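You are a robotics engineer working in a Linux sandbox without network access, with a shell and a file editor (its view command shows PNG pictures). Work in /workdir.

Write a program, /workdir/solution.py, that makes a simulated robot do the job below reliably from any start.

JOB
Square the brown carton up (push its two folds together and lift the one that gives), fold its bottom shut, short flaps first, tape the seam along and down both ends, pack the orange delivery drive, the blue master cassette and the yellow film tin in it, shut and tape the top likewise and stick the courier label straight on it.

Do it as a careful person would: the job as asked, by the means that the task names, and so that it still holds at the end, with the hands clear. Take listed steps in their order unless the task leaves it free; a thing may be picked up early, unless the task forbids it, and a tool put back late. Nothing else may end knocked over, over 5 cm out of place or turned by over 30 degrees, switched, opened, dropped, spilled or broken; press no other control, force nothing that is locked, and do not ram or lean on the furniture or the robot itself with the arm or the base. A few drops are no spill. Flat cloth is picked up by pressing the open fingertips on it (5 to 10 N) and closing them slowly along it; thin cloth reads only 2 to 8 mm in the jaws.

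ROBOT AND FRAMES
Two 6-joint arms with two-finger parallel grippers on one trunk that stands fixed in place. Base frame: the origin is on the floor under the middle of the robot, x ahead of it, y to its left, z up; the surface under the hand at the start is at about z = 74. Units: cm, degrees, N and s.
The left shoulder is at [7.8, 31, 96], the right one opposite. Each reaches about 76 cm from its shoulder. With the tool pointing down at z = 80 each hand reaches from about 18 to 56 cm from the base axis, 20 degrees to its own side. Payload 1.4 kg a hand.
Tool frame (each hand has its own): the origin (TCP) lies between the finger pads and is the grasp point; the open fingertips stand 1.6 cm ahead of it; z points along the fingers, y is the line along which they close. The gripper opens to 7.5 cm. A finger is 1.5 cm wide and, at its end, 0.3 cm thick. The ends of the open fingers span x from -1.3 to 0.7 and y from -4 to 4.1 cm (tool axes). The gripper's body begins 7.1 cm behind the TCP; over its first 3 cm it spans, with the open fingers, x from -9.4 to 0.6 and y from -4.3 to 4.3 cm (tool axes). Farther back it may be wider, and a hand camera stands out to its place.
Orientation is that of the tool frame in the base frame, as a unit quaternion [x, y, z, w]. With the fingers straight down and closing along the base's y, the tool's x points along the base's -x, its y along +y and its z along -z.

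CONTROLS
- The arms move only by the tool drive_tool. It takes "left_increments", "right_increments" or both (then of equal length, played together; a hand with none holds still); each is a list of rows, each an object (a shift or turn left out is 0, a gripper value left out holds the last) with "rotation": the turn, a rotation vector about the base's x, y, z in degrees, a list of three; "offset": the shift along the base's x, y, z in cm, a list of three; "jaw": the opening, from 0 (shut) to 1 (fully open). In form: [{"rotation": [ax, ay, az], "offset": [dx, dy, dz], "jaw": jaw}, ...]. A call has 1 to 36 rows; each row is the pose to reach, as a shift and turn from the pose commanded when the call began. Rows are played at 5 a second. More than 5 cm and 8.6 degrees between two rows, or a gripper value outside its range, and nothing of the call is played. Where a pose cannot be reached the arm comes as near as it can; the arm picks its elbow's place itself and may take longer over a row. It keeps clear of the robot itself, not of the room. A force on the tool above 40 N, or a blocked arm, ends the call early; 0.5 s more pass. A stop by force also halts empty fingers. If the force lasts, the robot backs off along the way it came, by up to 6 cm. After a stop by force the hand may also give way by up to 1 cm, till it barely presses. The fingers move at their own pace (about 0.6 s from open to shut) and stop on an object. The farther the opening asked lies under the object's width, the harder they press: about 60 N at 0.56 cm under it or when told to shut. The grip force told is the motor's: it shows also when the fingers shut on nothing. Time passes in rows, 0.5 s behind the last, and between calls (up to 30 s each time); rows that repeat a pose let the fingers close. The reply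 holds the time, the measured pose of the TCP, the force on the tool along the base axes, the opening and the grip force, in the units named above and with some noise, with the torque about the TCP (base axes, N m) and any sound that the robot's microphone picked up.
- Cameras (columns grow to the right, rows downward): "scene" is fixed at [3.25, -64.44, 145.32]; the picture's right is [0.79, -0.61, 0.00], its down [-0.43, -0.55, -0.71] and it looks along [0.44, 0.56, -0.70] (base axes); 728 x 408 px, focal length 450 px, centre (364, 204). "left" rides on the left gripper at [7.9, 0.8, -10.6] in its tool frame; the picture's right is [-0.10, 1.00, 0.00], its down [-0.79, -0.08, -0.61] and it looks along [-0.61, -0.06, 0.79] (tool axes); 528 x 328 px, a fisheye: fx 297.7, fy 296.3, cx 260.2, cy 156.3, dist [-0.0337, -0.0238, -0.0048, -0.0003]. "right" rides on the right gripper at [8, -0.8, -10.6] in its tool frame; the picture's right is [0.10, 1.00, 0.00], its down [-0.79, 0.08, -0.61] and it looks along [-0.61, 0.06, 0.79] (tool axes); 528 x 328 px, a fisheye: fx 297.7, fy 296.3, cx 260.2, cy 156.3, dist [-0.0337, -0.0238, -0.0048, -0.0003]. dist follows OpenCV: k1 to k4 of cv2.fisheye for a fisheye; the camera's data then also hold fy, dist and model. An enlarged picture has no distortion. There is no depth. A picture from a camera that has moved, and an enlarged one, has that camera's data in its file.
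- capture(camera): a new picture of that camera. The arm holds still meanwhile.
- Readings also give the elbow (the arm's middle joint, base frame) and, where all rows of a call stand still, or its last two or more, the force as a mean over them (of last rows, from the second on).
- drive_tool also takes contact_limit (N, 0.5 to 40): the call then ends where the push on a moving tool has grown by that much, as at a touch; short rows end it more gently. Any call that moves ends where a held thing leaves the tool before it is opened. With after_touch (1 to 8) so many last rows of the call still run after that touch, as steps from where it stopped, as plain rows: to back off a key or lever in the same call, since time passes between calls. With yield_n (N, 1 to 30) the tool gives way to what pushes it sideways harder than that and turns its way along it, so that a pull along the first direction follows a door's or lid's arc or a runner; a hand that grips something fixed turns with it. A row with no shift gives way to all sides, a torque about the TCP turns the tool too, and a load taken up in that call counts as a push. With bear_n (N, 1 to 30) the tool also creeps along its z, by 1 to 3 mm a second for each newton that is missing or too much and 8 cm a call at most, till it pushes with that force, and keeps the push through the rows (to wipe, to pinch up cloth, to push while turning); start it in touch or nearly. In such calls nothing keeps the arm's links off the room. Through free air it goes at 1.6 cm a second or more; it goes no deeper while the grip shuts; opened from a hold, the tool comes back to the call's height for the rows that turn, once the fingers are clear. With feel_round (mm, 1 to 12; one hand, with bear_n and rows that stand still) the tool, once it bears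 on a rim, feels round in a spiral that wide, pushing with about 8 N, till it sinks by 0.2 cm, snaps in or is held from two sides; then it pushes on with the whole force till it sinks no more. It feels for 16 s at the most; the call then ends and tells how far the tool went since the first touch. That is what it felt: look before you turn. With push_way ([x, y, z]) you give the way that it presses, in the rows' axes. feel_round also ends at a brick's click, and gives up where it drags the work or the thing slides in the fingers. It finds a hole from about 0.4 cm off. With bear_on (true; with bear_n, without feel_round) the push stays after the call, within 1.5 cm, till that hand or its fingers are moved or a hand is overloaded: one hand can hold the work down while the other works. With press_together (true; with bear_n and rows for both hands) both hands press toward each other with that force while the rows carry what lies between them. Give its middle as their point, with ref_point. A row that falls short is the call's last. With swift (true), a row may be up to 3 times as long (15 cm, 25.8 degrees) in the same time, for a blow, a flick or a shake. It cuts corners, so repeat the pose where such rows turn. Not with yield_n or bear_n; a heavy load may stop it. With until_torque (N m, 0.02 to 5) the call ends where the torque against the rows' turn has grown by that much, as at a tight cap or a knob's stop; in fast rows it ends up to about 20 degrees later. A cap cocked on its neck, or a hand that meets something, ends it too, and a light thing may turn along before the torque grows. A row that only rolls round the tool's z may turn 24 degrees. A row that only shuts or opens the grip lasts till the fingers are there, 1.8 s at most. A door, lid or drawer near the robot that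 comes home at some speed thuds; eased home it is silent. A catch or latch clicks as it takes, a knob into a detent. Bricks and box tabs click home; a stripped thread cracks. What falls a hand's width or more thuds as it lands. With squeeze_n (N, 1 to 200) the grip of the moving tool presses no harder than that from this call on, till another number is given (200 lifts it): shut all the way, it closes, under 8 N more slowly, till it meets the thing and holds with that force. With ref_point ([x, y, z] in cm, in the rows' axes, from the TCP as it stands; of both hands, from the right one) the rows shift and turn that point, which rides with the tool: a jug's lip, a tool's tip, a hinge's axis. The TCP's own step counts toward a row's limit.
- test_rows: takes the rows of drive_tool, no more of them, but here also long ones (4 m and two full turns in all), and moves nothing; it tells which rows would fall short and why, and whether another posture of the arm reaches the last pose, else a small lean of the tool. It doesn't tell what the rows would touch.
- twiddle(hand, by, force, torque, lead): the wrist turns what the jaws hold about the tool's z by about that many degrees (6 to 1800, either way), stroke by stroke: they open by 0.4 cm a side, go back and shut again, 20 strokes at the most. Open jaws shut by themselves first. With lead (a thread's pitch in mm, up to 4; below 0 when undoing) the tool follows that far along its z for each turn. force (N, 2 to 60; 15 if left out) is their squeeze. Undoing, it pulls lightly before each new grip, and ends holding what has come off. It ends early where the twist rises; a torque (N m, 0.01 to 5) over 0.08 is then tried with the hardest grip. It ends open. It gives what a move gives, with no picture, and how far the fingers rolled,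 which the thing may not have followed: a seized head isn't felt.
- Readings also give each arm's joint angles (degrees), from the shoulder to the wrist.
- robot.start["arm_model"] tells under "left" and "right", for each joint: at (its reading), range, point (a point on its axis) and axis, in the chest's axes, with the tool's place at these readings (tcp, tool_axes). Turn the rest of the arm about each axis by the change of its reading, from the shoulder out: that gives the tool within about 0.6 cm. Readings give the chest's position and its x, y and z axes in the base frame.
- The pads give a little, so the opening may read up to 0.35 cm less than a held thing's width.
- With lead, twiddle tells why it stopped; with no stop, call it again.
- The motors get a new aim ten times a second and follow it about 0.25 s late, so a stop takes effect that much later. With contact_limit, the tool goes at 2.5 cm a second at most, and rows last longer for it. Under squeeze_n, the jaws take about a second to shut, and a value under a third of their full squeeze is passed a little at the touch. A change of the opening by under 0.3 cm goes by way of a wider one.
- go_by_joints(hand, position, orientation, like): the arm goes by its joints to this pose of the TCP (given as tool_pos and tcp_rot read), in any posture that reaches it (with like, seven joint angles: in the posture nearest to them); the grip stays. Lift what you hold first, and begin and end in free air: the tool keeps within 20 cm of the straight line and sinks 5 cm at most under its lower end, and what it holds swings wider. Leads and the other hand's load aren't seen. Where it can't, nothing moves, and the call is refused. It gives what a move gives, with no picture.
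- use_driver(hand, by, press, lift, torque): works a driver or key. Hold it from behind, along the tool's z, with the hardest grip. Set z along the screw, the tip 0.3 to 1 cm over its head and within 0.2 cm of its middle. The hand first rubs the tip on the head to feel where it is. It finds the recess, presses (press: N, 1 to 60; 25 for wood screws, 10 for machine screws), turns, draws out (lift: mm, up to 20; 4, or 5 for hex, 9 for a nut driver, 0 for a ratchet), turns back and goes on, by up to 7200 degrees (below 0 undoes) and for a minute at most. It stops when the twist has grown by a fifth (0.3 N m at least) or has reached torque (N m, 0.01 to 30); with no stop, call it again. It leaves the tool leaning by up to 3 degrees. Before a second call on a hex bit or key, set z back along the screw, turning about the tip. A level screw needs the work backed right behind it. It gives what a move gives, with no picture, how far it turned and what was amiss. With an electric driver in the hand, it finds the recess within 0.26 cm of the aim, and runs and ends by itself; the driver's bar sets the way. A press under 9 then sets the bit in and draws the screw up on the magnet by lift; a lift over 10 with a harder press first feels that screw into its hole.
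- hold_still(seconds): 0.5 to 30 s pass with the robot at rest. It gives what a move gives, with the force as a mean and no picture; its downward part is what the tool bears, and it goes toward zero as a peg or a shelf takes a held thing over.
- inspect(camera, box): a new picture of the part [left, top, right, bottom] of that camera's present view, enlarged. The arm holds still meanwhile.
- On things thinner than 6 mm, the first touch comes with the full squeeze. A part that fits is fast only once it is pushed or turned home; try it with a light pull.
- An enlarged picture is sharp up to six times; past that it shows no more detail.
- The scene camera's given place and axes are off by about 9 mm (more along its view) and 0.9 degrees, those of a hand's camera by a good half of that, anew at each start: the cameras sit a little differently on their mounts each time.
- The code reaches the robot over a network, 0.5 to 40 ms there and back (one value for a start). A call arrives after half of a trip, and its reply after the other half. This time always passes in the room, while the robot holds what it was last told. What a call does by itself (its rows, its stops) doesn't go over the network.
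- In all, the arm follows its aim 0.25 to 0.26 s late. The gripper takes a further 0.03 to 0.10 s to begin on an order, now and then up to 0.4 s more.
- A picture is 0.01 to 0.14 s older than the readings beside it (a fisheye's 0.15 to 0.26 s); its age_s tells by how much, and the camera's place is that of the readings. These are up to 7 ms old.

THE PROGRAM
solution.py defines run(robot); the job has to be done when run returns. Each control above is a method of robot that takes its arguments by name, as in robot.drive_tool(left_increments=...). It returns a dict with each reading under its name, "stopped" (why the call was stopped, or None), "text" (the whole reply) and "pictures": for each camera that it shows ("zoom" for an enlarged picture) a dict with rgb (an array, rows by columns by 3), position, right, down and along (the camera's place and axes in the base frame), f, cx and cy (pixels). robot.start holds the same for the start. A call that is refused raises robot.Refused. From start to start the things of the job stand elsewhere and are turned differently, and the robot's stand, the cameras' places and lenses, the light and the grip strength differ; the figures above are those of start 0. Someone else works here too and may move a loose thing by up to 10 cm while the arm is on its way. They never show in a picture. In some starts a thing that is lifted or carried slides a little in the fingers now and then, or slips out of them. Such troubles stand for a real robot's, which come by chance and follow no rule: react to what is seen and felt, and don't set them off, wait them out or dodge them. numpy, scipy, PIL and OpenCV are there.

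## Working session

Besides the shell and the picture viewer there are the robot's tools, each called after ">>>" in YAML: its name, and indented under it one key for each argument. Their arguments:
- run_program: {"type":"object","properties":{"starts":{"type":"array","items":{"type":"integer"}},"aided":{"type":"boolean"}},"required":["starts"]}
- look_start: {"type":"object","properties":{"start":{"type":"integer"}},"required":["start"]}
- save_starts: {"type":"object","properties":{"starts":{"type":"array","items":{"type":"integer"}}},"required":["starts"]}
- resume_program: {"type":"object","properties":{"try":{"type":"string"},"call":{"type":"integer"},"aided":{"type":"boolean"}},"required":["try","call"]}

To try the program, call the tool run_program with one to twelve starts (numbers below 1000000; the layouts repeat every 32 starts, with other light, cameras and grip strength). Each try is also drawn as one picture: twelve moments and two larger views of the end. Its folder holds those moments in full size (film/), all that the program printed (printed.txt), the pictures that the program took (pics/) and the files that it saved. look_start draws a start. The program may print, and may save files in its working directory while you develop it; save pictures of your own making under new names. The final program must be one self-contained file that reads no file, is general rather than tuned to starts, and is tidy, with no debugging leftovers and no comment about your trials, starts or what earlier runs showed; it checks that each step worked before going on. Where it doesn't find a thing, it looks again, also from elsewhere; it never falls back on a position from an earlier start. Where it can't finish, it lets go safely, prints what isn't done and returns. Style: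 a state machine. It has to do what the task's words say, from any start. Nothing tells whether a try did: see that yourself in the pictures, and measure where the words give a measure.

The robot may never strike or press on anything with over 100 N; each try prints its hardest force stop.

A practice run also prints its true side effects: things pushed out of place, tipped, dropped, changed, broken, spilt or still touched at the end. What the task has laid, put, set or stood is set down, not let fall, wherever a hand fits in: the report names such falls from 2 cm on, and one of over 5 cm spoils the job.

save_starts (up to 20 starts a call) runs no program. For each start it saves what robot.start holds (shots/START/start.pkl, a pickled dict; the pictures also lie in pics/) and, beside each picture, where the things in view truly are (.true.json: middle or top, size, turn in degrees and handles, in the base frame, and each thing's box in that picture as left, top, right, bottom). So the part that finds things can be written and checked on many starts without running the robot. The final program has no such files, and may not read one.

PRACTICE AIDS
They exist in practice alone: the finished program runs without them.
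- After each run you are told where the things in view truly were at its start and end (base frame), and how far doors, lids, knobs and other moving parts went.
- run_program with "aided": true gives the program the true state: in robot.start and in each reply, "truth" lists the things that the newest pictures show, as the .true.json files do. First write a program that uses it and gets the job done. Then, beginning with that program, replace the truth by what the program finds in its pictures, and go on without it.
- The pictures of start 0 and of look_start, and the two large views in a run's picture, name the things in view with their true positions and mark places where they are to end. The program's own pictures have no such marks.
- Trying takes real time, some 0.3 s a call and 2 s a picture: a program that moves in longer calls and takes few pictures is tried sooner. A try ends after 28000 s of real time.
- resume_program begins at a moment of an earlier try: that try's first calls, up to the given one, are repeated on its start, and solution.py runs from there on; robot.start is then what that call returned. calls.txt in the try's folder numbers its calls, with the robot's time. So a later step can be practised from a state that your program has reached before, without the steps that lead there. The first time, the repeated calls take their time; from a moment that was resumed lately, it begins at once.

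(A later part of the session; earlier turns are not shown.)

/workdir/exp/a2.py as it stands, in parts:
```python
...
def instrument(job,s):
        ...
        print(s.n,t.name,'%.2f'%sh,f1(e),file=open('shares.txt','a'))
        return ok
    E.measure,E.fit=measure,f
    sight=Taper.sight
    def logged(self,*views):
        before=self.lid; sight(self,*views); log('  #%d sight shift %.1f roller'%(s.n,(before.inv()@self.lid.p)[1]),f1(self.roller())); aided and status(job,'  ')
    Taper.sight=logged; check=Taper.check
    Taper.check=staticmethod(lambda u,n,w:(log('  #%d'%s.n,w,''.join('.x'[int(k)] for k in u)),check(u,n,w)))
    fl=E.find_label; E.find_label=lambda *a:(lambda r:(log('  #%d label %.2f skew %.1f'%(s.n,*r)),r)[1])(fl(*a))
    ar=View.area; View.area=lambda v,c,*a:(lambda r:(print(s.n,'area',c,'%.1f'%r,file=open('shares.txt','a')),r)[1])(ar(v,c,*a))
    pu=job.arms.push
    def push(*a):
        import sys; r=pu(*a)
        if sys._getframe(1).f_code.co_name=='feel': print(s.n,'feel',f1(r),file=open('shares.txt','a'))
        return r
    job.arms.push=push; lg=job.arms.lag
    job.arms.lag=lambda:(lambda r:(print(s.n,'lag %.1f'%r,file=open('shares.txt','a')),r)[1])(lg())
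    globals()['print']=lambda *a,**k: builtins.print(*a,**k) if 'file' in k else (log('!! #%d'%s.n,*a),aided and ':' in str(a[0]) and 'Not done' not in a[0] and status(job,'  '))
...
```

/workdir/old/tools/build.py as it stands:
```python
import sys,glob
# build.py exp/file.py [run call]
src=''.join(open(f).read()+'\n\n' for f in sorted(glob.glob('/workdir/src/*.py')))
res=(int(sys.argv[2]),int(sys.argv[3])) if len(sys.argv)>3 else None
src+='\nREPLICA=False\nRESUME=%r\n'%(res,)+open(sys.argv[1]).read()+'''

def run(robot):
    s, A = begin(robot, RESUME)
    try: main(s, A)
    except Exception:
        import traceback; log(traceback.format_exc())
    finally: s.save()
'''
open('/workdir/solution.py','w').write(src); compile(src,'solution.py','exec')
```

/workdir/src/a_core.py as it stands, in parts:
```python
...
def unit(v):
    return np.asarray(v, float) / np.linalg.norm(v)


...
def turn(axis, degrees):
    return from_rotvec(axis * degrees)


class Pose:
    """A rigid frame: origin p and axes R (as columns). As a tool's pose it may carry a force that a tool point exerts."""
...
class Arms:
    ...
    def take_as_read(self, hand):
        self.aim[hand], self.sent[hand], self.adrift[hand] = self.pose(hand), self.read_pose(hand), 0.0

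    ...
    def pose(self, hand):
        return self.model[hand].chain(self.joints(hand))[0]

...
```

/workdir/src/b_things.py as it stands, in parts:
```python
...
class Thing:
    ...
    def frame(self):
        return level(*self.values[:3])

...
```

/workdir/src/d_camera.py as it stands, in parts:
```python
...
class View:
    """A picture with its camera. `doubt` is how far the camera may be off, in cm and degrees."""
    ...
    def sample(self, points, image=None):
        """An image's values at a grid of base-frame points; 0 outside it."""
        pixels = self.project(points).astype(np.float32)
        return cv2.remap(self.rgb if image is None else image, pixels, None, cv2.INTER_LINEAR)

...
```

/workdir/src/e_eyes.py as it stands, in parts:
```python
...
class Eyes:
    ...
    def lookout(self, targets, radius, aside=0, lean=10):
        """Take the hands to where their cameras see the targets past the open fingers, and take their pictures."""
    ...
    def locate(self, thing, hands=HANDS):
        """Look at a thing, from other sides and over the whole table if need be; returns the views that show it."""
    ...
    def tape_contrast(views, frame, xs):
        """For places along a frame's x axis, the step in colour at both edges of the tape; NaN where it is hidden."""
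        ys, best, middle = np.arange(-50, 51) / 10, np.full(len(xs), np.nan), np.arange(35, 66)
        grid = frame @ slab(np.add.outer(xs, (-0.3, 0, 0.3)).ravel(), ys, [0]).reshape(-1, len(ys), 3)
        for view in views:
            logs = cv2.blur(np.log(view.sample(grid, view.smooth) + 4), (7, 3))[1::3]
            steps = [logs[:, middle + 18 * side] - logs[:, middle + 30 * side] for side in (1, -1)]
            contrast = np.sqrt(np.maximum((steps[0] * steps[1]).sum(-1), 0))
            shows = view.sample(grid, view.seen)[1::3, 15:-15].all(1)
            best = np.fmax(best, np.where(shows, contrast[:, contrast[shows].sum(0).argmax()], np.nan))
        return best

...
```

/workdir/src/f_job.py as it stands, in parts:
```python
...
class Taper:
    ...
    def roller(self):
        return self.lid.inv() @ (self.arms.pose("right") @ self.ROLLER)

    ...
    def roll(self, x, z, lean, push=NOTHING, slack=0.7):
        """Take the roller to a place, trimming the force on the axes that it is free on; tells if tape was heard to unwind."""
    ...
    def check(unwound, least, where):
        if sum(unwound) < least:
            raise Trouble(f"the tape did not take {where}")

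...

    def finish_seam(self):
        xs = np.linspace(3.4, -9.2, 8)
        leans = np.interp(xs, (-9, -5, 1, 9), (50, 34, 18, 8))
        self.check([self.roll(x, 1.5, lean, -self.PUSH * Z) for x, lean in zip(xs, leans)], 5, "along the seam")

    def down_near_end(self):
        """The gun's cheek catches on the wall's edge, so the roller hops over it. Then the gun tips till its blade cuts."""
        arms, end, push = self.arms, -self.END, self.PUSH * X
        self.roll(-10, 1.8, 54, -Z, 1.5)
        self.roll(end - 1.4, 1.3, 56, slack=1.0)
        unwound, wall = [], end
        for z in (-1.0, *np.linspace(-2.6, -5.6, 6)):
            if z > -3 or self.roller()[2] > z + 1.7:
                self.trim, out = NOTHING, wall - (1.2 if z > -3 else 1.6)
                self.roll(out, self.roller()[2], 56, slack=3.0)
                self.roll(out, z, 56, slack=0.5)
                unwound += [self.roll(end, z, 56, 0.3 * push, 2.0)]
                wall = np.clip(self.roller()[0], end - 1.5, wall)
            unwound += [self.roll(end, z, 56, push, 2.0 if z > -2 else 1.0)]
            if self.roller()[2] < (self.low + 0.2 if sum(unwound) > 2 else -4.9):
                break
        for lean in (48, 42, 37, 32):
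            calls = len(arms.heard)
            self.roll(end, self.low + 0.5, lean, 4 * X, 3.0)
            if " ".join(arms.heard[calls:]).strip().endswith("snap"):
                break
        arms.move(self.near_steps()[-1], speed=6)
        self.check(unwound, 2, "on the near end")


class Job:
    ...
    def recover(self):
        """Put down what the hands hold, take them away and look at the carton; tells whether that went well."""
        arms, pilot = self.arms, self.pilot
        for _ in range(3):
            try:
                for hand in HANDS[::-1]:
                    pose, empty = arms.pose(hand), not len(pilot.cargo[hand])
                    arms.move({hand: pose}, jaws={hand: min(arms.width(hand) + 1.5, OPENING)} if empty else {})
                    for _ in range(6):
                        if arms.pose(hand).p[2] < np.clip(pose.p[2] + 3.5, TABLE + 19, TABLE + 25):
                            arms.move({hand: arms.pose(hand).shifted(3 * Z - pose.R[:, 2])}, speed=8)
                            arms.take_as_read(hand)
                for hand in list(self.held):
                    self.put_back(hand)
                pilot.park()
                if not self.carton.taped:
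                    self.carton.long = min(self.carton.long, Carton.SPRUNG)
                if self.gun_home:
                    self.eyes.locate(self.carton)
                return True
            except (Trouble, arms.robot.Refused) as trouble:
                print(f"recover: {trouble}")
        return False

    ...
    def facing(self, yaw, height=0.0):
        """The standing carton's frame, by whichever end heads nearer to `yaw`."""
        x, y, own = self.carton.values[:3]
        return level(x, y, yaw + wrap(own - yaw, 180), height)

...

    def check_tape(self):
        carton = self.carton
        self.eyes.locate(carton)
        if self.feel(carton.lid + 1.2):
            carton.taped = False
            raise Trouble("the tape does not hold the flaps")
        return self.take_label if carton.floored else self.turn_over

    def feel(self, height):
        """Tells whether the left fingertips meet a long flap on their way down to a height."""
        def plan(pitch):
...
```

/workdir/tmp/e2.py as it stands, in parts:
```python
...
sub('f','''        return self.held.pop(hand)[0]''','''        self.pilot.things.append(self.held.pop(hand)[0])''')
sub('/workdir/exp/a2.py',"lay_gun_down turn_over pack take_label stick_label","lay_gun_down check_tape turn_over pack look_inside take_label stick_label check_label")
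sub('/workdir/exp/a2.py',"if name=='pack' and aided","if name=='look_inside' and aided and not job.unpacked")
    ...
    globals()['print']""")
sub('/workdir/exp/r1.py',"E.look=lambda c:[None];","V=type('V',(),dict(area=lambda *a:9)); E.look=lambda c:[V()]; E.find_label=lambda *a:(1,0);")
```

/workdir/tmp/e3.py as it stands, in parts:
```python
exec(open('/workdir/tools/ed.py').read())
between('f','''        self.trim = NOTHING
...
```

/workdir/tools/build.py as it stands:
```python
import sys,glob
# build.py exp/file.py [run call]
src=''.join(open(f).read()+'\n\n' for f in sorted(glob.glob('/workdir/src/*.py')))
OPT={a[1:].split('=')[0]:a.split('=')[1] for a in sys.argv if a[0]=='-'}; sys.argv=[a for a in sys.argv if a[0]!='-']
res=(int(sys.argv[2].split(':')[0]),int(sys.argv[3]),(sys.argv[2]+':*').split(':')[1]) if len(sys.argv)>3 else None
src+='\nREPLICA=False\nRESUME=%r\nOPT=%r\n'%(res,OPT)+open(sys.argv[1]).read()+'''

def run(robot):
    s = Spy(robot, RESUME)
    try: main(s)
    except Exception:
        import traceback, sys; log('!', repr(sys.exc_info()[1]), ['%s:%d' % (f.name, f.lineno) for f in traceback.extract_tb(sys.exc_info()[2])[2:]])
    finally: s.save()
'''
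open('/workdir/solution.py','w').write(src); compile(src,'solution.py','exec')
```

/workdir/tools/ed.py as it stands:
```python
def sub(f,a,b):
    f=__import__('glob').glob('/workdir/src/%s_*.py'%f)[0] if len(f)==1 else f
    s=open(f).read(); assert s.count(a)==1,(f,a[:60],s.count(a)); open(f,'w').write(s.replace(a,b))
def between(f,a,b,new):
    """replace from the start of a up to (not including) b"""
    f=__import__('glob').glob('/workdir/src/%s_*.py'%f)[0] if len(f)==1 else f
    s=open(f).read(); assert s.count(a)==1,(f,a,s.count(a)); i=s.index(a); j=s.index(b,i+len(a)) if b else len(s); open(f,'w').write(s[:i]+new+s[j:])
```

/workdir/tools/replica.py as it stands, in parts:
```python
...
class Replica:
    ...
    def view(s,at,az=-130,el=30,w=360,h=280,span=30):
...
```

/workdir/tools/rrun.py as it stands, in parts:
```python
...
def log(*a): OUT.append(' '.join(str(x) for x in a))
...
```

```bash
cd /workdir && cat tools/ne.py; python3 tools/ne.py 76 38 33 40 | cut -c1-420; grep -h 'near end' runs/076_*/log.txt | awk '{print $NF}' | tr '\n' ' '; echo; grep -h 'far end' runs/076_*/log.txt | awk '{print $NF}' | tr '\n' ' '; echo; grep -h 'the seam' runs/076_*/log.txt | awk '{print $NF}' | tr '\n' ' '
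```

```text
# ne.py run starts: near-end traces (true roller)
import sys,re
exec(open('/workdir/tools/play.py').read())
run=int(sys.argv[1])
for st in map(int,sys.argv[2:]):
    P=Play(run,st); txt=open(rundir((run,st))+'/log.txt').read()
    for k0 in map(int,re.findall(r'#(\d+) along the seam',txt)):
        P.state(k0); out=[]; last=None
        for k in range(k0+4,k0+60):
            r=P.rec.get(k)
            if not r or r['name']!='drive_tool' or 'left_increments' in r['args']: 
                if out: break
                continue
            A=P.A; A.reading=r['reply']; T=truth_upto(P.rec,k); g=T['red tape gun']; c=np.array(g['centre']); E=A.pose('right')@Gun.TAPING_HOLD.inv()
            B,_=true_box(T); B=Pose(B.p+4.98*Z,turn(Z,wrap(heading(B.R[:,0])+28,180)-28))
            R=Rotation.align_vectors([unit(c-g['handles'][0])],[E.R@unit(vec(9.35,1.75,0))])[0].as_matrix()@E.R
            p=B.inv()@(c+R@vec(14.1,-5,0)); h=(r['reply'].get('heard') or '').replace('snap','S').replace('rip','r').replace(', ','')
            if h or last is None or np.linalg.norm(p-last)>.35: out.append('%.1f/%.1f%s'%(p[0]+11.6,p[2],h)); last=p
        print(st,k0,'x%.1f y%.1f'%(B.p[0],p[1]),' '.join(out))
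38 257 x44.4 y1.5 -0.1/1.8 -0.4/2.0 -0.7/-0.6 -0.1/-1.5 -1.4/-1.6 -0.9/-2.5 -0.1/-3.1 -0.1/-3.1Sr -0.1/-3.3 0.1/-3.6 0.1/-4.4 -0.0/-5.0 -0.1/-6.1 -0.2/-5.6 -0.1/-5.3S -4.5/-4.4
38 367 x44.9 y1.6 -1.0/1.4 -0.7/-0.7 -0.1/-1.7 -0.1/-1.4r -2.0/-1.6 -1.9/-2.8 -0.0/-3.1 0.0/-3.1r -0.1/-3.5 -0.0/-3.9 0.1/-4.2r 0.1/-4.8 -0.0/-5.4 -0.1/-5.7 -0.1/-5.4S -4.9/-4.2
38 612 x43.6 y2.8 -1.1/1.6 -0.7/2.0 -0.6/-0.4 -0.8/-0.9 -0.1/-1.9 -0.1/-1.9r -1.8/-1.9 -1.5/-2.7 -0.2/-3.4r -0.2/-3.7 -0.2/-4.5r -0.4/-4.9 -0.3/-4.4S -4.4/-4.2
33 233 x43.4 y1.3 0.4/1.3 0.6/2.9 -1.4/1.9 -1.3/-0.0 -0.1/-0.7 -0.1/-0.8r -1.6/-0.5 -1.4/-2.1 -0.2/-2.5 -0.3/-2.6r -0.3/-3.0 -0.3/-4.2r -0.3/-4.7 -0.3/-5.1 -0.5/-5.8 -0.4/-4.9 -0.3/-4.4S -4.6/-3.8
33 481 x41.8 y4.4 0.4/2.0 0.6/2.2 0.5/-0.3 1.5/-0.9r 0.1/-0.7 0.4/-2.1 1.5/-2.3r 1.3/-3.1 1.5/-3.6 1.5/-4.2r 1.3/-4.4 1.1/-3.9S -3.4/-3.7
40 338 x46.2 y2.3 -0.8/1.6 -0.9/2.2 -0.8/-0.5 -0.9/-1.3 -0.2/-1.5 0.0/-1.5r -1.9/-0.7 -1.7/-2.7 -0.0/-3.1 -0.0/-3.1r -0.2/-3.8 0.0/-4.1 -0.1/-4.8 0.0/-5.1 -0.1/-5.6 -0.4/-5.4S -5.1/-3.9
40 593 x46.5 y0.5 -2.5/1.3 -1.9/1.8 -1.6/-0.7 -0.8/-1.3r -1.7/-0.6 -1.8/-2.5 -0.5/-2.9 -0.5/-2.9r -0.7/-3.8 -0.6/-4.3r -0.8/-4.1S -5.2/-3.7
x.x..x... .x.x.x. .x.x..x.. x.x...x x.x...x.. .x.x.x. x..x.x.. .xx..x. ...x.... end .x.x..x.. .xx...x x.x...x. .x.x..... x..x..x x.x...x.. x.x...x x..x..x. x.x...x x..x.x... x.x..x .xx...x.. .x.x...x 
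..x.x x.x.x ..x.x x.x.x .x..x x.x.x .x..x x.x.x .x..x .x..x xx..x .x..x x.x.x .x..x x.x.x .x..x x.x.x .x..x x.x.x .x..x x.x.x .x..x x.x.x 
x.xx.xxx .xxxxx.x xxxxxxx. .xxxxx.x .xxxxxx. xxxxxxx. .xxxxxxx x.xxxxxx .xxxxxx. .xxxxxxx x.xxxx.x .xxxxx.x x.xxxx.. .xxxxxx. xxxxxxxx .xxxxxx. xxxxxxxx .xxxxxxx xxxxxxxx .xxxxxxx .xxxxxx. x.xxxxx. .xxxxx.x 
```

```bash
cd /workdir && cat > /tmp/e4.py <<'E'
exec(open('/workdir/tools/ed.py').read())
sub('e','''            shows = view.sample(grid, view.seen)[1::3, 15:-15].all(1)
''','''            shows = view.sample(grid, view.seen)[1::3, 15:-15].all(1) & (unit(frame.inv() @ view.pose.p)[2] > 0.2)
''')
between('f','''    def finish_seam''','''        for lean in (48, 42''','''    def finish_seam(self):
        unwound = []
        for x in np.linspace(3.4, -9.2, 8):
            lean = np.interp(x, (-9, -5, 1, 9), (50, 34, 18, 8))
            unwound += [self.roll(x, 1.5, lean, -self.PUSH * Z)]
            if abs(self.roller()[1]) > 0.7:  # the roller has strayed, and cannot slip back while it presses
                unwound += [self.roll(x, 1.7, lean), self.roll(x, 1.5, lean, -self.PUSH * Z)]
        self.check(unwound, 5, "along the seam")

    def down_near_end(self):
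        """The gun's cheek catches on the wall's edge, so the roller hops over it. Then the gun tips till its blade cuts."""
        arms, end, push = self.arms, -self.END, self.PUSH * X
        self.roll(-10, 1.8, 54, -Z, 1.5)
        self.roll(end - 1.4, 1.3, 56, slack=1.0)
        unwound, wall = [], end
        for z in (-0.8, -1.2, *np.linspace(-2.6, -5.6, 6)):
            if z > -2 and any(unwound):
                continue
            if z > -3 or self.roller()[2] > z + 1.7:
                self.trim, out = NOTHING, wall - (1.2 if z > -3 else 1.6)
                self.roll(out, self.roller()[2], 56, slack=3.0)
                self.roll(out, z, 56, slack=0.5)
                unwound += [self.roll(end, z, 56, 0.3 * push, 2.0)]
                wall = np.clip(self.roller()[0], end - 1.5, wall)
            unwound += [self.roll(end, z, 56, push, 2.0 if z > -2 else 1.0)]
            if self.roller()[2] < (self.low + 0.2 if sum(unwound) > 2 else -4.9):
                break
''')
between('f','''    def check_tape''','''        if self.feel(carton.lid + 1.2)''','''    def check_tape(self):
        """Look for gaps in the tape, along the seam and down both ends, and feel whether it holds the flaps down."""
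        carton, eyes = self.carton, self.eyes
        views = eyes.locate(carton)
        lid = self.facing(0, carton.lid)
        far, near = (lid @ Pose(R=turn(Z, yaw)) @ Pose(10.35 * X, turn(Y, 90)) for yaw in (0, 180))
        views += eyes.lookout({"right": far.p}, 7, aside=60, lean=25) + eyes.lookout({"left": near.p}, 7, lean=30)
        contrast = np.r_[eyes.tape_contrast(views, lid, range(-9, 10)),
                         eyes.tape_contrast(views, far, (1, 2, 3, 4)), eyes.tape_contrast(views, near, (1, 2, 3, 4))]
''')
sub('/workdir/exp/a2.py','''    ar=View.area;''','''    tc=E.tape_contrast; E.tape_contrast=lambda *a:(lambda r:(log('  #%d contrast'%s.n,' '.join('--' if np.isnan(x) else '%.0f'%(100*x) for x in r)),r)[1])(tc(*a))
    ar=View.area;''')
sub('/workdir/exp/r1.py','E.find_label=lambda','E.tape_contrast=lambda *a:np.ones(3); E.find_label=lambda')
sub('f','''                            arms.take_as_read(hand)
''','')
E
python3 /tmp/e4.py; grep -n 'def ' tools/replica.py | cut -c1-80; (time timeout 570 python3 tools/rrun.py exp/r1.py -q 4) 2>&1 | tail -12 | cut -c1-250
```

```text
4:def S(v): return ' '.join('%.6g'%x for x in np.ravel(v))
5:def Q(R): return S(Rotation.from_matrix(R).as_quat(scalar_first=True))
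6:def box(c,h,extra=''): return '<geom type="box" pos="%s" size="%s" %s/>'%(S(np
7:def cyl(a,b,r,extra='',t='cylinder'): return '<geom type="%s" fromto="%s" size
11:    def __init__(s,start,seed=0,err=1.0,**P):
38:        def hinge(n,ax,l,rg=''):
40:        def wall(n,l):   # wall along local -x from its hinge, outside is -y
70:    def put(s,B,th,flaps={}):
75:    def _run(s,dt,q1):
90:    def _joints(s,h): return np.degrees(s.d.qpos[s.qi[h]])+s.M[h].at
91:    def _force(s,h):
94:    def _reply(s,stopped=None,text=''):
108:    def drive_tool(s,left_increments=None,right_increments=None,contact_limi
128:    def hold_still(s,seconds): s._run(seconds,{}); return s._reply()
129:    def view(s,at,az=-130,el=30,w=360,h=280,span=30):
4 ROOM -8.9 turn_gun.plan {'yaw': 3.0, 'nearer': 0, 'aside': -38.0} ; #370 stopped: force stop right q[-23.  42.  98.  16.  70. -39.] ; ! Trouble('force stop right q[-23.  42.  98.  16.  70. -39.]') ['tidy:891', 'slide_gun:683', 'move:162', 'move:286

real	1m14.922s
user	1m15.316s
sys	0m0.231s
```

```bash
cd /workdir; python3 tools/build.py exp/a2.py -r=5
```

```text
(no output)
```

>>> run_program:
  starts: [12,13,14,15,16,17,18,19,20,21,39,42]
  aided: true

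```text
start 12: the program ran to its end; ended at 874 s after 701 calls; force stops 1, the hardest at 40 N; side effects: none; picture: runs/079_start12/film.png
truly, at the start (base frame, cm): orange delivery drive middle [38.6, 14.6, 75.0], turned -168.0 degrees; brown carton inside top [42.5, -6.9, 80.8], turned -94.0 degrees; blue master cassette middle [49.5, 10.2, 74.8], turned -102.0 degrees; yellow film tin middle [58.3, 9.6, 75.0], turned -57.0 degrees; courier label middle [69.3, 10.1, 81.5], turned -83.0 degrees; brown carton front bottom flap middle [38.6, -6.6, 74.2], turned to 0.0 degrees (shut 90.0, open 0.0); brown carton left bottom flap middle [39.2, -3.2, 74.8], turned to 0.0 degrees (shut 90.0, open 0.0); brown carton back bottom flap middle [37.6, -19.6, 75.0], turned to 0.0 degrees (shut 90.0, open 0.0); brown carton right bottom flap middle [37.7, -23.1, 74.4], turned to -0.0 degrees (shut 90.0, open 0.0); brown carton left wall middle [46.9, -3.8, 74.8], turned to 2.0 degrees (shut 90.0, open 0.0); brown carton back wall middle [45.7, -20.2, 75.0], turned to 178.0 degrees (shut 90.0, open 0.0); brown carton right wall middle [45.4, -23.7, 74.4], turned to 2.0 degrees (shut 90.0, open 0.0); brown carton left top flap middle [54.7, -4.4, 74.8], turned to 0.0 degrees (shut 90.0, open 0.0); brown carton front top flap middle [54.8, -7.9, 74.2], turned to 0.0 degrees (shut 90.0, open 0.0); brown carton back top flap middle [53.8, -20.9, 75.0], turned to 0.0 degrees (shut 90.0, open 0.0); brown carton right top flap middle [53.1, -24.3, 74.4], turned to -0.0 degrees (shut 90.0, open 0.0)
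truly, at the end (base frame, cm): brown carton middle [73.0, 2.9, 84.9], turned -6.0 degrees; orange delivery drive middle [39.9, 46.7, 75.0], turned -121.0 degrees; blue master cassette middle [50.2, 40.3, 74.8], turned -73.0 degrees; yellow film tin middle [50.9, 30.6, 75.0], turned -78.0 degrees; courier label middle [69.3, 10.1, 81.5], turned -83.0 degrees; brown carton back top flap middle [65.8, -10.1, 89.9], turned to 0.8 degrees (shut 90.0, open 0.0); brown carton front top flap middle [66.6, 3.1, 89.9], turned to 1.4 degrees (shut 90.0, open 0.0); brown carton left top flap middle [60.3, -2.9, 81.7], turned to 1.0 degrees (shut 90.0, open 0.0); brown carton back wall middle [72.2, -10.5, 84.9], turned to 91.4 degrees (shut 90.0, open 0.0); brown carton right top flap middle [72.8, -4.1, 97.7], turned to -1.4 degrees (shut 90.0, open 0.0); brown carton left wall middle [66.3, -3.2, 76.9], turned to 88.6 degrees (shut 90.0, open 0.0); label feeder middle [72.6, 10.5, 77.7], turned -83.0 degrees; brown carton left bottom flap middle [71.9, -3.5, 76.7], turned to 90.0 degrees (shut 90.0, open 0.0); brown carton front bottom flap middle [76.5, -0.7, 81.9], turned to 90.4 degrees (shut 90.0, open 0.0); brown carton back bottom flap middle [76.2, -7.4, 82.0], turned to 90.1 degrees (shut 90.0, open 0.0); brown carton right wall middle [78.8, -4.4, 92.9], turned to 88.6 degrees (shut 90.0, open 0.0)
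truly, parts that move: brown carton front bottom flap turns from 90 (shut) to 0 (open) degrees: 0 at the start, -1.7 to 90.9 on the way, 90.4 at the end; brown carton left bottom flap turns from 90 (shut) to 0 (open) degrees: 0 at the start, 0 to 159.3 on the way, 90 at the end; brown carton back bottom flap turns from 90 (shut) to 0 (open) degrees: 0 at the start, -1.2 to 91.4 on the way, 90.1 at the end; brown carton right bottom flap turns from 90 (shut) to 0 (open) degrees: -0 at the start, -0 to 161.4 on the way, 90 at the end; brown carton left wall turns from 90 (shut) to 0 (open) degrees: 2 at the start, 2 to 135 on the way, 88.6 at the end; brown carton back wall turns from 90 (shut) to 0 (open) degrees: 178 at the start, 45 to 178 on the way, 91.4 at the end; brown carton right wall turns from 90 (shut) to 0 (open) degrees: 2 at the start, 2 to 135 on the way, 88.6 at the end; brown carton left top flap turns from 90 (shut) to 0 (open) degrees: 0 at the start, 0 to 1.4 on the way, 1 at the end

start 13: the program ran to its end; ended at 1197 s after 930 calls; force stops 0; side effects: none; picture: runs/079_start13/film.png
truly, at the start (base frame, cm): brown carton middle [40.9, -4.3, 74.2], turned -82.0 degrees; orange delivery drive middle [53.6, 27.8, 75.0], turned -125.0 degrees; brown carton inside top [36.7, -4.9, 80.8], turned -82.0 degrees; blue master cassette middle [40.1, 17.4, 74.8], turned -180.0 degrees; yellow film tin middle [42.9, 26.2, 75.0], turned -175.0 degrees; courier label middle [63.9, 27.0, 81.5], turned -88.0 degrees; brown carton left bottom flap middle [32.7, -1.9, 74.8], turned to 0.0 degrees (shut 90.0, open 0.0); brown carton front bottom flap middle [32.8, -5.4, 74.2], turned to 0.0 degrees (shut 90.0, open 0.0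); brown carton left wall middle [40.4, -0.9, 74.8], turned to 2.0 degrees (shut 90.0, open 0.0); brown carton back bottom flap middle [34.5, -18.3, 75.0], turned to 0.0 degrees (shut 90.0, open 0.0); brown carton back wall middle [42.6, -17.2, 75.0], turned to 178.0 degrees (shut 90.0, open 0.0); brown carton left top flap middle [48.1, 0.2, 74.8], turned to 0.0 degrees (shut 90.0, open 0.0); brown carton front top flap middle [48.9, -3.3, 74.2], turned to 0.0 degrees (shut 90.0, open 0.0); brown carton back top flap middle [50.7, -16.1, 75.0], turned to 0.0 degrees (shut 90.0, open 0.0); label feeder middle [67.2, 27.1, 77.7], turned -88.0 degrees; red tape gun middle [45.7, -33.5, 76.9], turned -1.0 degrees
truly, at the end (base frame, cm): brown carton middle [26.3, 6.1, 79.0], turned 51.0 degrees; blue master cassette middle [41.0, 47.4, 74.8], turned -148.0 degrees; yellow film tin middle [42.1, 41.8, 75.0], turned -178.0 degrees; courier label middle [63.9, 27.0, 81.5], turned -88.0 degrees; brown carton right top flap middle [38.0, 10.1, 86.7], turned to 1.0 degrees (shut 90.0, open 0.0); brown carton left top flap middle [25.4, -5.8, 86.7], turned to -1.2 degrees (shut 90.0, open 0.0); brown carton front top flap middle [28.9, 4.0, 83.8], turned to 89.4 degrees (shut 90.0, open 0.0); brown carton right wall middle [38.1, 10.2, 79.0], turned to 87.0 degrees (shut 90.0, open 0.0); brown carton left wall middle [25.4, -5.8, 79.0], turned to 87.0 degrees (shut 90.0, open 0.0); brown carton back top flap middle [37.5, -2.0, 87.1], turned to -8.3 degrees (shut 90.0, open 0.0); brown carton right bottom flap middle [36.1, 7.5, 74.6], turned to 89.8 degrees (shut 90.0, open 0.0); brown carton back wall middle [37.1, -1.7, 79.0], turned to 93.0 degrees (shut 90.0, open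 0.0); red tape gun middle [47.8, -43.7, 76.9], turned 42.0 degrees
truly, parts that move: brown carton left bottom flap turns from 90 (shut) to 0 (open) degrees: 0 at the start, 0 to 159.3 on the way, 89.9 at the end; brown carton front bottom flap turns from 90 (shut) to 0 (open) degrees: 0 at the start, -13.3 to 90.7 on the way, 90.2 at the end; brown carton left wall turns from 90 (shut) to 0 (open) degrees: 2 at the start, 2 to 112.8 on the way, 87 at the end; brown carton back bottom flap turns from 90 (shut) to 0 (open) degrees: 0 at the start, -7.7 to 90.7 on the way, 90 at the end; brown carton back wall turns from 90 (shut) to 0 (open) degrees: 178 at the start, 67.2 to 178 on the way, 93 at the end; brown carton left top flap turns from 90 (shut) to 0 (open) degrees: 0 at the start, -3.2 to 7.5 on the way, -1.2 at the end; brown carton front top flap turns from 90 (shut) to 0 (open) degrees: 0 at the start, -0.6 to 164 on the way, 89.4 at the end; brown carton back top flap turns from 90 (shut) to 0 (open) degrees: 0 at the start, -15.7 to 8.5 on the way, -8.3 at the end

start 14: the program ran to its end; ended at 594 s after 467 calls; force stops 1, the hardest at 40 N; side effects: none; picture: runs/079_start14/film.png
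truly, at the start (base frame, cm): brown carton middle [39.8, -14.3, 74.2], turned -108.0 degrees; orange delivery drive middle [42.7, 17.4, 75.0], turned 93.0 degrees; brown carton inside top [35.8, -13.0, 80.8], turned -108.0 degrees; blue master cassette middle [49.1, 5.3, 74.8], turned -117.0 degrees; yellow film tin middle [61.7, 2.5, 75.0], turned 89.0 degrees; courier label middle [63.0, 17.0, 81.5], turned -69.0 degrees; brown carton left bottom flap middle [33.6, -8.6, 74.8], turned to 0.0 degrees (shut 90.0, open 0.0); brown carton front bottom flap middle [32.1, -11.8, 74.2], turned to 0.0 degrees (shut 90.0, open 0.0); brown carton left wall middle [40.9, -11.0, 74.8], turned to 2.0 degrees (shut 90.0, open 0.0); brown carton back bottom flap middle [28.0, -24.1, 75.0], turned to 0.0 degrees (shut 90.0, open 0.0); brown carton back wall middle [35.8, -26.7, 75.0], turned to 178.0 degrees (shut 90.0, open 0.0); brown carton right bottom flap middle [27.3, -27.6, 74.4], turned to -0.0 degrees (shut 90.0, open 0.0); brown carton left top flap middle [48.3, -13.4, 74.8], turned to 0.0 degrees (shut 90.0, open 0.0); brown carton right wall middle [34.7, -30.0, 74.4], turned to 2.0 degrees (shut 90.0, open 0.0); brown carton front top flap middle [47.5, -16.8, 74.2], turned to 0.0 degrees (shut 90.0, open 0.0); brown carton back top flap middle [43.5, -29.2, 75.0], turned to 0.0 degrees (shut 90.0, open 0.0)
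truly, at the end (base frame, cm): brown carton middle [44.9, -8.2, 74.2], turned -92.0 degrees; brown carton inside top [40.7, -8.1, 80.8], turned -92.0 degrees; yellow film tin middle [51.2, 26.6, 75.0], turned 111.0 degrees; courier label middle [63.0, 17.0, 81.5], turned -69.0 degrees; brown carton back bottom flap middle [36.3, -20.7, 76.7], turned to 0.1 degrees (shut 90.0, open 0.0); brown carton right bottom flap middle [36.6, -24.4, 75.2], turned to 0.0 degrees (shut 90.0, open 0.0); brown carton back wall middle [44.4, -21.0, 76.7], turned to 170.6 degrees (shut 90.0, open 0.0); brown carton right wall middle [44.3, -24.7, 75.2], turned to 9.4 degrees (shut 90.0, open 0.0); brown carton left bottom flap middle [37.3, -4.3, 75.6], turned to -0.2 degrees (shut 90.0, open 0.0); brown carton left wall middle [45.0, -4.6, 75.6], turned to 9.4 degrees (shut 90.0, open 0.0); brown carton back top flap middle [52.6, -21.3, 76.7], turned to 0.0 degrees (shut 90.0, open 0.0); brown carton right top flap middle [52.0, -24.9, 75.3], turned to 0.4 degrees (shut 90.0, open 0.0); brown carton left top flap middle [52.7, -4.9, 75.6], turned to -0.2 degrees (shut 90.0, open 0.0); brown carton front bottom flap middle [36.8, -7.9, 74.2], turned to 0.4 degrees (shut 90.0, open 0.0); red tape gun middle [49.5, -44.8, 76.9], turned 40.0 degrees; brown carton front top flap middle [53.0, -8.5, 74.2], turned to 0.4 degrees (shut 90.0, open 0.0)
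truly, parts that move: brown carton left bottom flap turns from 90 (shut) to 0 (open) degrees: 0 at the start, -0.2 to 0 on the way, -0.2 at the end; brown carton front bottom flap turns from 90 (shut) to 0 (open) degrees: 0 at the start, 0 to 0.5 on the way, 0.4 at the end; brown carton left wall turns from 90 (shut) to 0 (open) degrees: 2 at the start, 2 to 57.4 on the way, 9.4 at the end; brown carton back bottom flap turns from 90 (shut) to 0 (open) degrees: 0 at the start, 0 to 0.1 on the way, 0.1 at the end; brown carton back wall turns from 90 (shut) to 0 (open) degrees: 178 at the start, 122.6 to 178 on the way, 170.6 at the end; brown carton right bottom flap turns from 90 (shut) to 0 (open) degrees: -0 at the start, -0 to 0.2 on the way, 0 at the end; brown carton left top flap turns from 90 (shut) to 0 (open) degrees: 0 at the start, -0.2 to 0 on the way, -0.2 at the end; brown carton right wall turns from 90 (shut) to 0 (open) degrees: 2 at the start, 2 to 57.4 on the way, 9.4 at the end

start 15: the program ran to its end; ended at 816 s after 584 calls; force stops 0; side effects: none; picture: runs/079_start15/film.png
truly, at the start (base frame, cm): brown carton middle [43.5, -7.0, 74.2], turned -63.0 degrees; orange delivery drive middle [35.7, 20.0, 75.0], turned -57.0 degrees; brown carton inside top [39.8, -8.9, 80.8], turned -63.0 degrees; blue master cassette middle [47.2, 24.7, 74.8], turned 168.0 degrees; yellow film tin middle [49.4, 11.1, 75.0], turned 46.0 degrees; courier label middle [64.0, 22.1, 81.5], turned -100.0 degrees; brown carton left bottom flap middle [35.0, -7.4, 74.8], turned to 0.0 degrees (shut 90.0, open 0.0); brown carton front bottom flap middle [36.3, -10.7, 74.2], turned to 0.0 degrees (shut 90.0, open 0.0); brown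 carton left wall middle [41.9, -3.9, 74.8], turned to 2.0 degrees (shut 90.0, open 0.0); brown carton back bottom flap middle [42.1, -22.3, 75.0], turned to 0.0 degrees (shut 90.0, open 0.0); brown carton left top flap middle [48.8, -0.4, 74.8], turned to 0.0 degrees (shut 90.0, open 0.0); brown carton back wall middle [49.4, -18.6, 75.0], turned to 178.0 degrees (shut 90.0, open 0.0); brown carton front top flap middle [50.8, -3.4, 74.2], turned to 0.0 degrees (shut 90.0, open 0.0); brown carton back top flap middle [56.6, -15.0, 75.0], turned to 0.0 degrees (shut 90.0, open 0.0); brown carton right top flap middle [57.9, -18.3, 74.4], turned to -0.0 degrees (shut 90.0, open 0.0); red tape gun middle [46.6, -36.5, 76.9], turned 1.0 degrees
truly, at the end (base frame, cm): brown carton middle [41.3, -10.8, 79.0], turned 154.0 degrees; courier label middle [44.4, -5.0, 84.0], turned -115.0 degrees; red tape gun middle [47.3, -37.6, 76.9], turned 0.0 degrees; brown carton front top flap middle [42.7, -7.8, 83.8], turned to 90.2 degrees (shut 90.0, open 0.0); brown carton left top flap middle [50.0, -7.7, 83.4], turned to 89.9 degrees (shut 90.0, open 0.0); brown carton right top flap middle [37.8, -1.5, 83.3], turned to 91.2 degrees (shut 90.0, open 0.0); brown carton front bottom flap middle [42.7, -7.8, 74.2], turned to 90.0 degrees (shut 90.0, open 0.0); yellow t-shirt middle [52.8, 61.3, 77.2], its own corners (two of the hem, then the upper outer ends) [[50.4, 58.6, 74.1], [51.4, 64.4, 74.1], [49.9, 70.4, 74.1], [57.4, 56.6, 74.1]], the middle of its top edge [54.0, 63.0, 79.8], 20% lying open; brown carton left wall middle [53.1, -9.0, 79.0], turned to 87.0 degrees (shut 90.0, open 0.0); brown carton back top flap middle [45.0, -1.4, 83.8], turned to 90.3 degrees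 (shut 90.0, open 0.0); brown carton right wall middle [34.7, -0.2, 79.0], turned to 87.0 degrees (shut 90.0, open 0.0); brown carton back wall middle [46.5, 1.6, 79.0], turned to 93.0 degrees (shut 90.0, open 0.0); label feeder middle [67.3, 21.5, 77.7], turned -100.0 degrees
truly, parts that move: brown carton left bottom flap turns from 90 (shut) to 0 (open) degrees: 0 at the start, 0 to 158.6 on the way, 89.8 at the end; brown carton front bottom flap turns from 90 (shut) to 0 (open) degrees: 0 at the start, -2.4 to 90.7 on the way, 90 at the end; brown carton left wall turns from 90 (shut) to 0 (open) degrees: 2 at the start, 2 to 110.9 on the way, 87 at the end; brown carton back bottom flap turns from 90 (shut) to 0 (open) degrees: 0 at the start, -2.5 to 90.7 on the way, 90.1 at the end; brown carton left top flap turns from 90 (shut) to 0 (open) degrees: 0 at the start, 0 to 156.6 on the way, 89.9 at the end; brown carton back wall turns from 90 (shut) to 0 (open) degrees: 178 at the start, 69.1 to 178 on the way, 93 at the end; brown carton front top flap turns from 90 (shut) to 0 (open) degrees: 0 at the start, -1.4 to 90.4 on the way, 90.2 at the end; brown carton back top flap turns from 90 (shut) to 0 (open) degrees: 0 at the start, -2.2 to 90.4 on the way, 90.3 at the end

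start 16: the program ran to its end; ended at 805 s after 688 calls; force stops 1, the hardest at 40 N; side effects: none; picture: runs/079_start16/film.png
truly, at the start (base frame, cm): brown carton middle [43.2, -15.5, 74.2], turned -72.0 degrees; orange delivery drive middle [41.0, 5.1, 75.0], turned -91.0 degrees; brown carton inside top [39.2, -16.8, 80.8], turned -72.0 degrees; blue master cassette middle [53.7, 4.3, 74.8], turned 177.0 degrees; yellow film tin middle [63.1, -10.2, 75.0], turned -53.0 degrees; courier label middle [65.0, 14.9, 81.5], turned -96.0 degrees; brown carton front bottom flap middle [35.5, -18.0, 74.2], turned to 0.0 degrees (shut 90.0, open 0.0); brown carton left bottom flap middle [34.7, -14.5, 74.8], turned to 0.0 degrees (shut 90.0, open 0.0); brown carton back bottom flap middle [39.5, -30.4, 75.0], turned to 0.0 degrees (shut 90.0, open 0.0); brown carton left wall middle [42.1, -12.1, 74.8], turned to 2.0 degrees (shut 90.0, open 0.0); brown carton back wall middle [47.2, -27.8, 75.0], turned to 178.0 degrees (shut 90.0, open 0.0); brown carton left top flap middle [49.5, -9.7, 74.8], turned to 0.0 degrees (shut 90.0, open 0.0); brown carton front top flap middle [50.9, -13.0, 74.2], turned to 0.0 degrees (shut 90.0, open 0.0); brown carton back top flap middle [54.9, -25.3, 75.0], turned to 0.0 degrees (shut 90.0, open 0.0); yellow t-shirt middle [57.8, 51.3, 77.2], its own corners (two of the hem, then the upper outer ends) [[55.4, 48.6, 74.1], [56.4, 54.4, 74.1], [54.9, 60.4, 74.1], [62.4, 46.6, 74.1]], the middle of its top edge [59.0, 53.0, 79.8], 20% lying open; red tape gun middle [52.7, -47.4, 76.9], turned -4.0 degrees
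truly, at the end (base frame, cm): brown carton middle [53.3, -11.2, 84.3], turned 81.0 degrees; orange delivery drive middle [42.6, 46.2, 75.0], turned -46.0 degrees; blue master cassette middle [50.5, 35.2, 74.8], turned -147.0 degrees; yellow film tin middle [50.5, 24.1, 75.0], turned -9.0 degrees; courier label middle [65.0, 14.9, 81.5], turned -96.0 degrees; brown carton left top flap middle [46.6, -3.9, 94.6], turned to -0.6 degrees (shut 90.0, open 0.0); brown carton front top flap middle [45.3, -9.9, 84.3], turned to 0.6 degrees (shut 90.0, open 0.0); brown carton left wall middle [54.3, -5.1, 94.5], turned to 87.0 degrees (shut 90.0, open 0.0); brown carton back top flap middle [47.4, 3.2, 84.4], turned to 1.4 degrees (shut 90.0, open 0.0); brown carton left bottom flap middle [58.7, -5.8, 91.2], turned to 89.9 degrees (shut 90.0, open 0.0); brown carton right top flap middle [46.8, -2.9, 74.2], turned to 1.3 degrees (shut 90.0, open 0.0); brown carton back wall middle [55.4, 2.0, 84.4], turned to 93.0 degrees (shut 90.0, open 0.0); brown carton right wall middle [54.5, -4.1, 74.2], turned to 87.0 degrees (shut 90.0, open 0.0); label feeder middle [68.2, 14.6, 77.7], turned -96.0 degrees
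truly, parts that move: brown carton front bottom flap turns from 90 (shut) to 0 (open) degrees: 0 at the start, -28.1 to 90.4 on the way, 90.2 at the end; brown carton left bottom flap turns from 90 (shut) to 0 (open) degrees: 0 at the start, 0 to 158.7 on the way, 89.9 at the end; brown carton back bottom flap turns from 90 (shut) to 0 (open) degrees: 0 at the start, -10.2 to 90.4 on the way, 90.2 at the end; brown carton left wall turns from 90 (shut) to 0 (open) degrees: 2 at the start, 2 to 120.7 on the way, 87 at the end; brown carton back wall turns from 90 (shut) to 0 (open) degrees: 178 at the start, 59.4 to 178 on the way, 93 at the end; brown carton left top flap turns from 90 (shut) to 0 (open) degrees: 0 at the start, -3.9 to 6.1 on the way, -0.6 at the end; brown carton front top flap turns from 90 (shut) to 0 (open) degrees: 0 at the start, -0.7 to 4.4 on the way, 0.6 at the end; brown carton back top flap turns from 90 (shut) to 0 (open) degrees: 0 at the start, -0.6 to 12.7 on the way, 1.4 at the end

start 17: the program ran to its end; ended at 793 s after 584 calls; force stops 0; side effects: none; picture: runs/079_start17/film.png
truly, at the start (base frame, cm): orange delivery drive middle [45.3, 10.0, 75.0], turned -76.0 degrees; brown carton inside top [46.6, -7.1, 80.8], turned -125.0 degrees; blue master cassette middle [55.5, 26.7, 74.8], turned -11.0 degrees; yellow film tin middle [43.4, 28.8, 75.0], turned 146.0 degrees; courier label middle [57.6, 10.7, 81.5], turned -91.0 degrees; brown carton back bottom flap middle [35.9, -15.5, 75.0], turned to 0.0 degrees (shut 90.0, open 0.0); brown carton right bottom flap middle [34.2, -18.6, 74.4], turned to -0.0 degrees (shut 90.0, open 0.0); brown carton front bottom flap middle [43.4,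 -4.9, 74.2], turned to 0.0 degrees (shut 90.0, open 0.0); brown carton left bottom flap middle [45.7, -2.2, 74.8], turned to 0.0 degrees (shut 90.0, open 0.0); brown carton back wall middle [42.5, -20.2, 75.0], turned to 178.0 degrees (shut 90.0, open 0.0); brown carton right wall middle [40.5, -23.1, 74.4], turned to 2.0 degrees (shut 90.0, open 0.0); brown carton left wall middle [52.0, -6.7, 74.8], turned to 2.0 degrees (shut 90.0, open 0.0); brown carton back top flap middle [49.2, -24.9, 75.0], turned to 0.0 degrees (shut 90.0, open 0.0); brown carton right top flap middle [46.8, -27.5, 74.4], turned to -0.0 degrees (shut 90.0, open 0.0); brown carton front top flap middle [56.7, -14.3, 74.2], turned to 0.0 degrees (shut 90.0, open 0.0); brown carton left top flap middle [58.4, -11.2, 74.8], turned to 0.0 degrees (shut 90.0, open 0.0)
truly, at the end (base frame, cm): brown carton middle [42.6, -10.0, 79.0], turned 158.0 degrees; courier label middle [45.7, -3.9, 84.0], turned -111.0 degrees; red tape gun middle [52.6, -40.6, 76.9], turned 9.0 degrees; brown carton front top flap middle [43.8, -7.0, 83.8], turned to 90.3 degrees (shut 90.0, open 0.0); brown carton left top flap middle [51.3, -6.4, 83.4], turned to 90.0 degrees (shut 90.0, open 0.0); brown carton right top flap middle [38.6, -1.2, 83.4], turned to 90.0 degrees (shut 90.0, open 0.0); brown carton left wall middle [54.4, -7.6, 79.0], turned to 88.9 degrees (shut 90.0, open 0.0); brown carton back top flap middle [46.1, -0.6, 83.8], turned to 90.3 degrees (shut 90.0, open 0.0); brown carton right wall middle [35.5, 0.0, 79.0], turned to 88.9 degrees (shut 90.0, open 0.0); yellow t-shirt middle [57.8, 61.3, 77.2], its own corners (two of the hem, then the upper outer ends) [[55.4, 58.6, 74.1], [56.4,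 64.4, 74.1], [54.9, 70.4, 74.1], [62.4, 56.6, 74.1]], the middle of its top edge [59.0, 63.0, 79.8], 20% lying open; brown carton back wall middle [47.4, 2.4, 79.0], turned to 91.1 degrees (shut 90.0, open 0.0); label feeder middle [60.9, 10.6, 77.7], turned -91.0 degrees
truly, parts that move: brown carton back bottom flap turns from 90 (shut) to 0 (open) degrees: 0 at the start, -6.9 to 90.6 on the way, 90 at the end; brown carton right bottom flap turns from 90 (shut) to 0 (open) degrees: -0 at the start, -0 to 158.4 on the way, 90 at the end; brown carton front bottom flap turns from 90 (shut) to 0 (open) degrees: 0 at the start, -13.6 to 90.6 on the way, 90 at the end; brown carton left bottom flap turns from 90 (shut) to 0 (open) degrees: 0 at the start, 0 to 159.9 on the way, 89.7 at the end; brown carton back wall turns from 90 (shut) to 0 (open) degrees: 178 at the start, 67.2 to 178 on the way, 91.1 at the end; brown carton right wall turns from 90 (shut) to 0 (open) degrees: 2 at the start, 2 to 104.8 on the way, 88.9 at the end; brown carton left wall turns from 90 (shut) to 0 (open) degrees: 2 at the start, 2 to 112.8 on the way, 88.9 at the end; brown carton back top flap turns from 90 (shut) to 0 (open) degrees: 0 at the start, -1.3 to 90.4 on the way, 90.3 at the end

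start 18: the program ran to its end; ended at 843 s after 604 calls; force stops 0; side effects: none; picture: runs/079_start18/film.png
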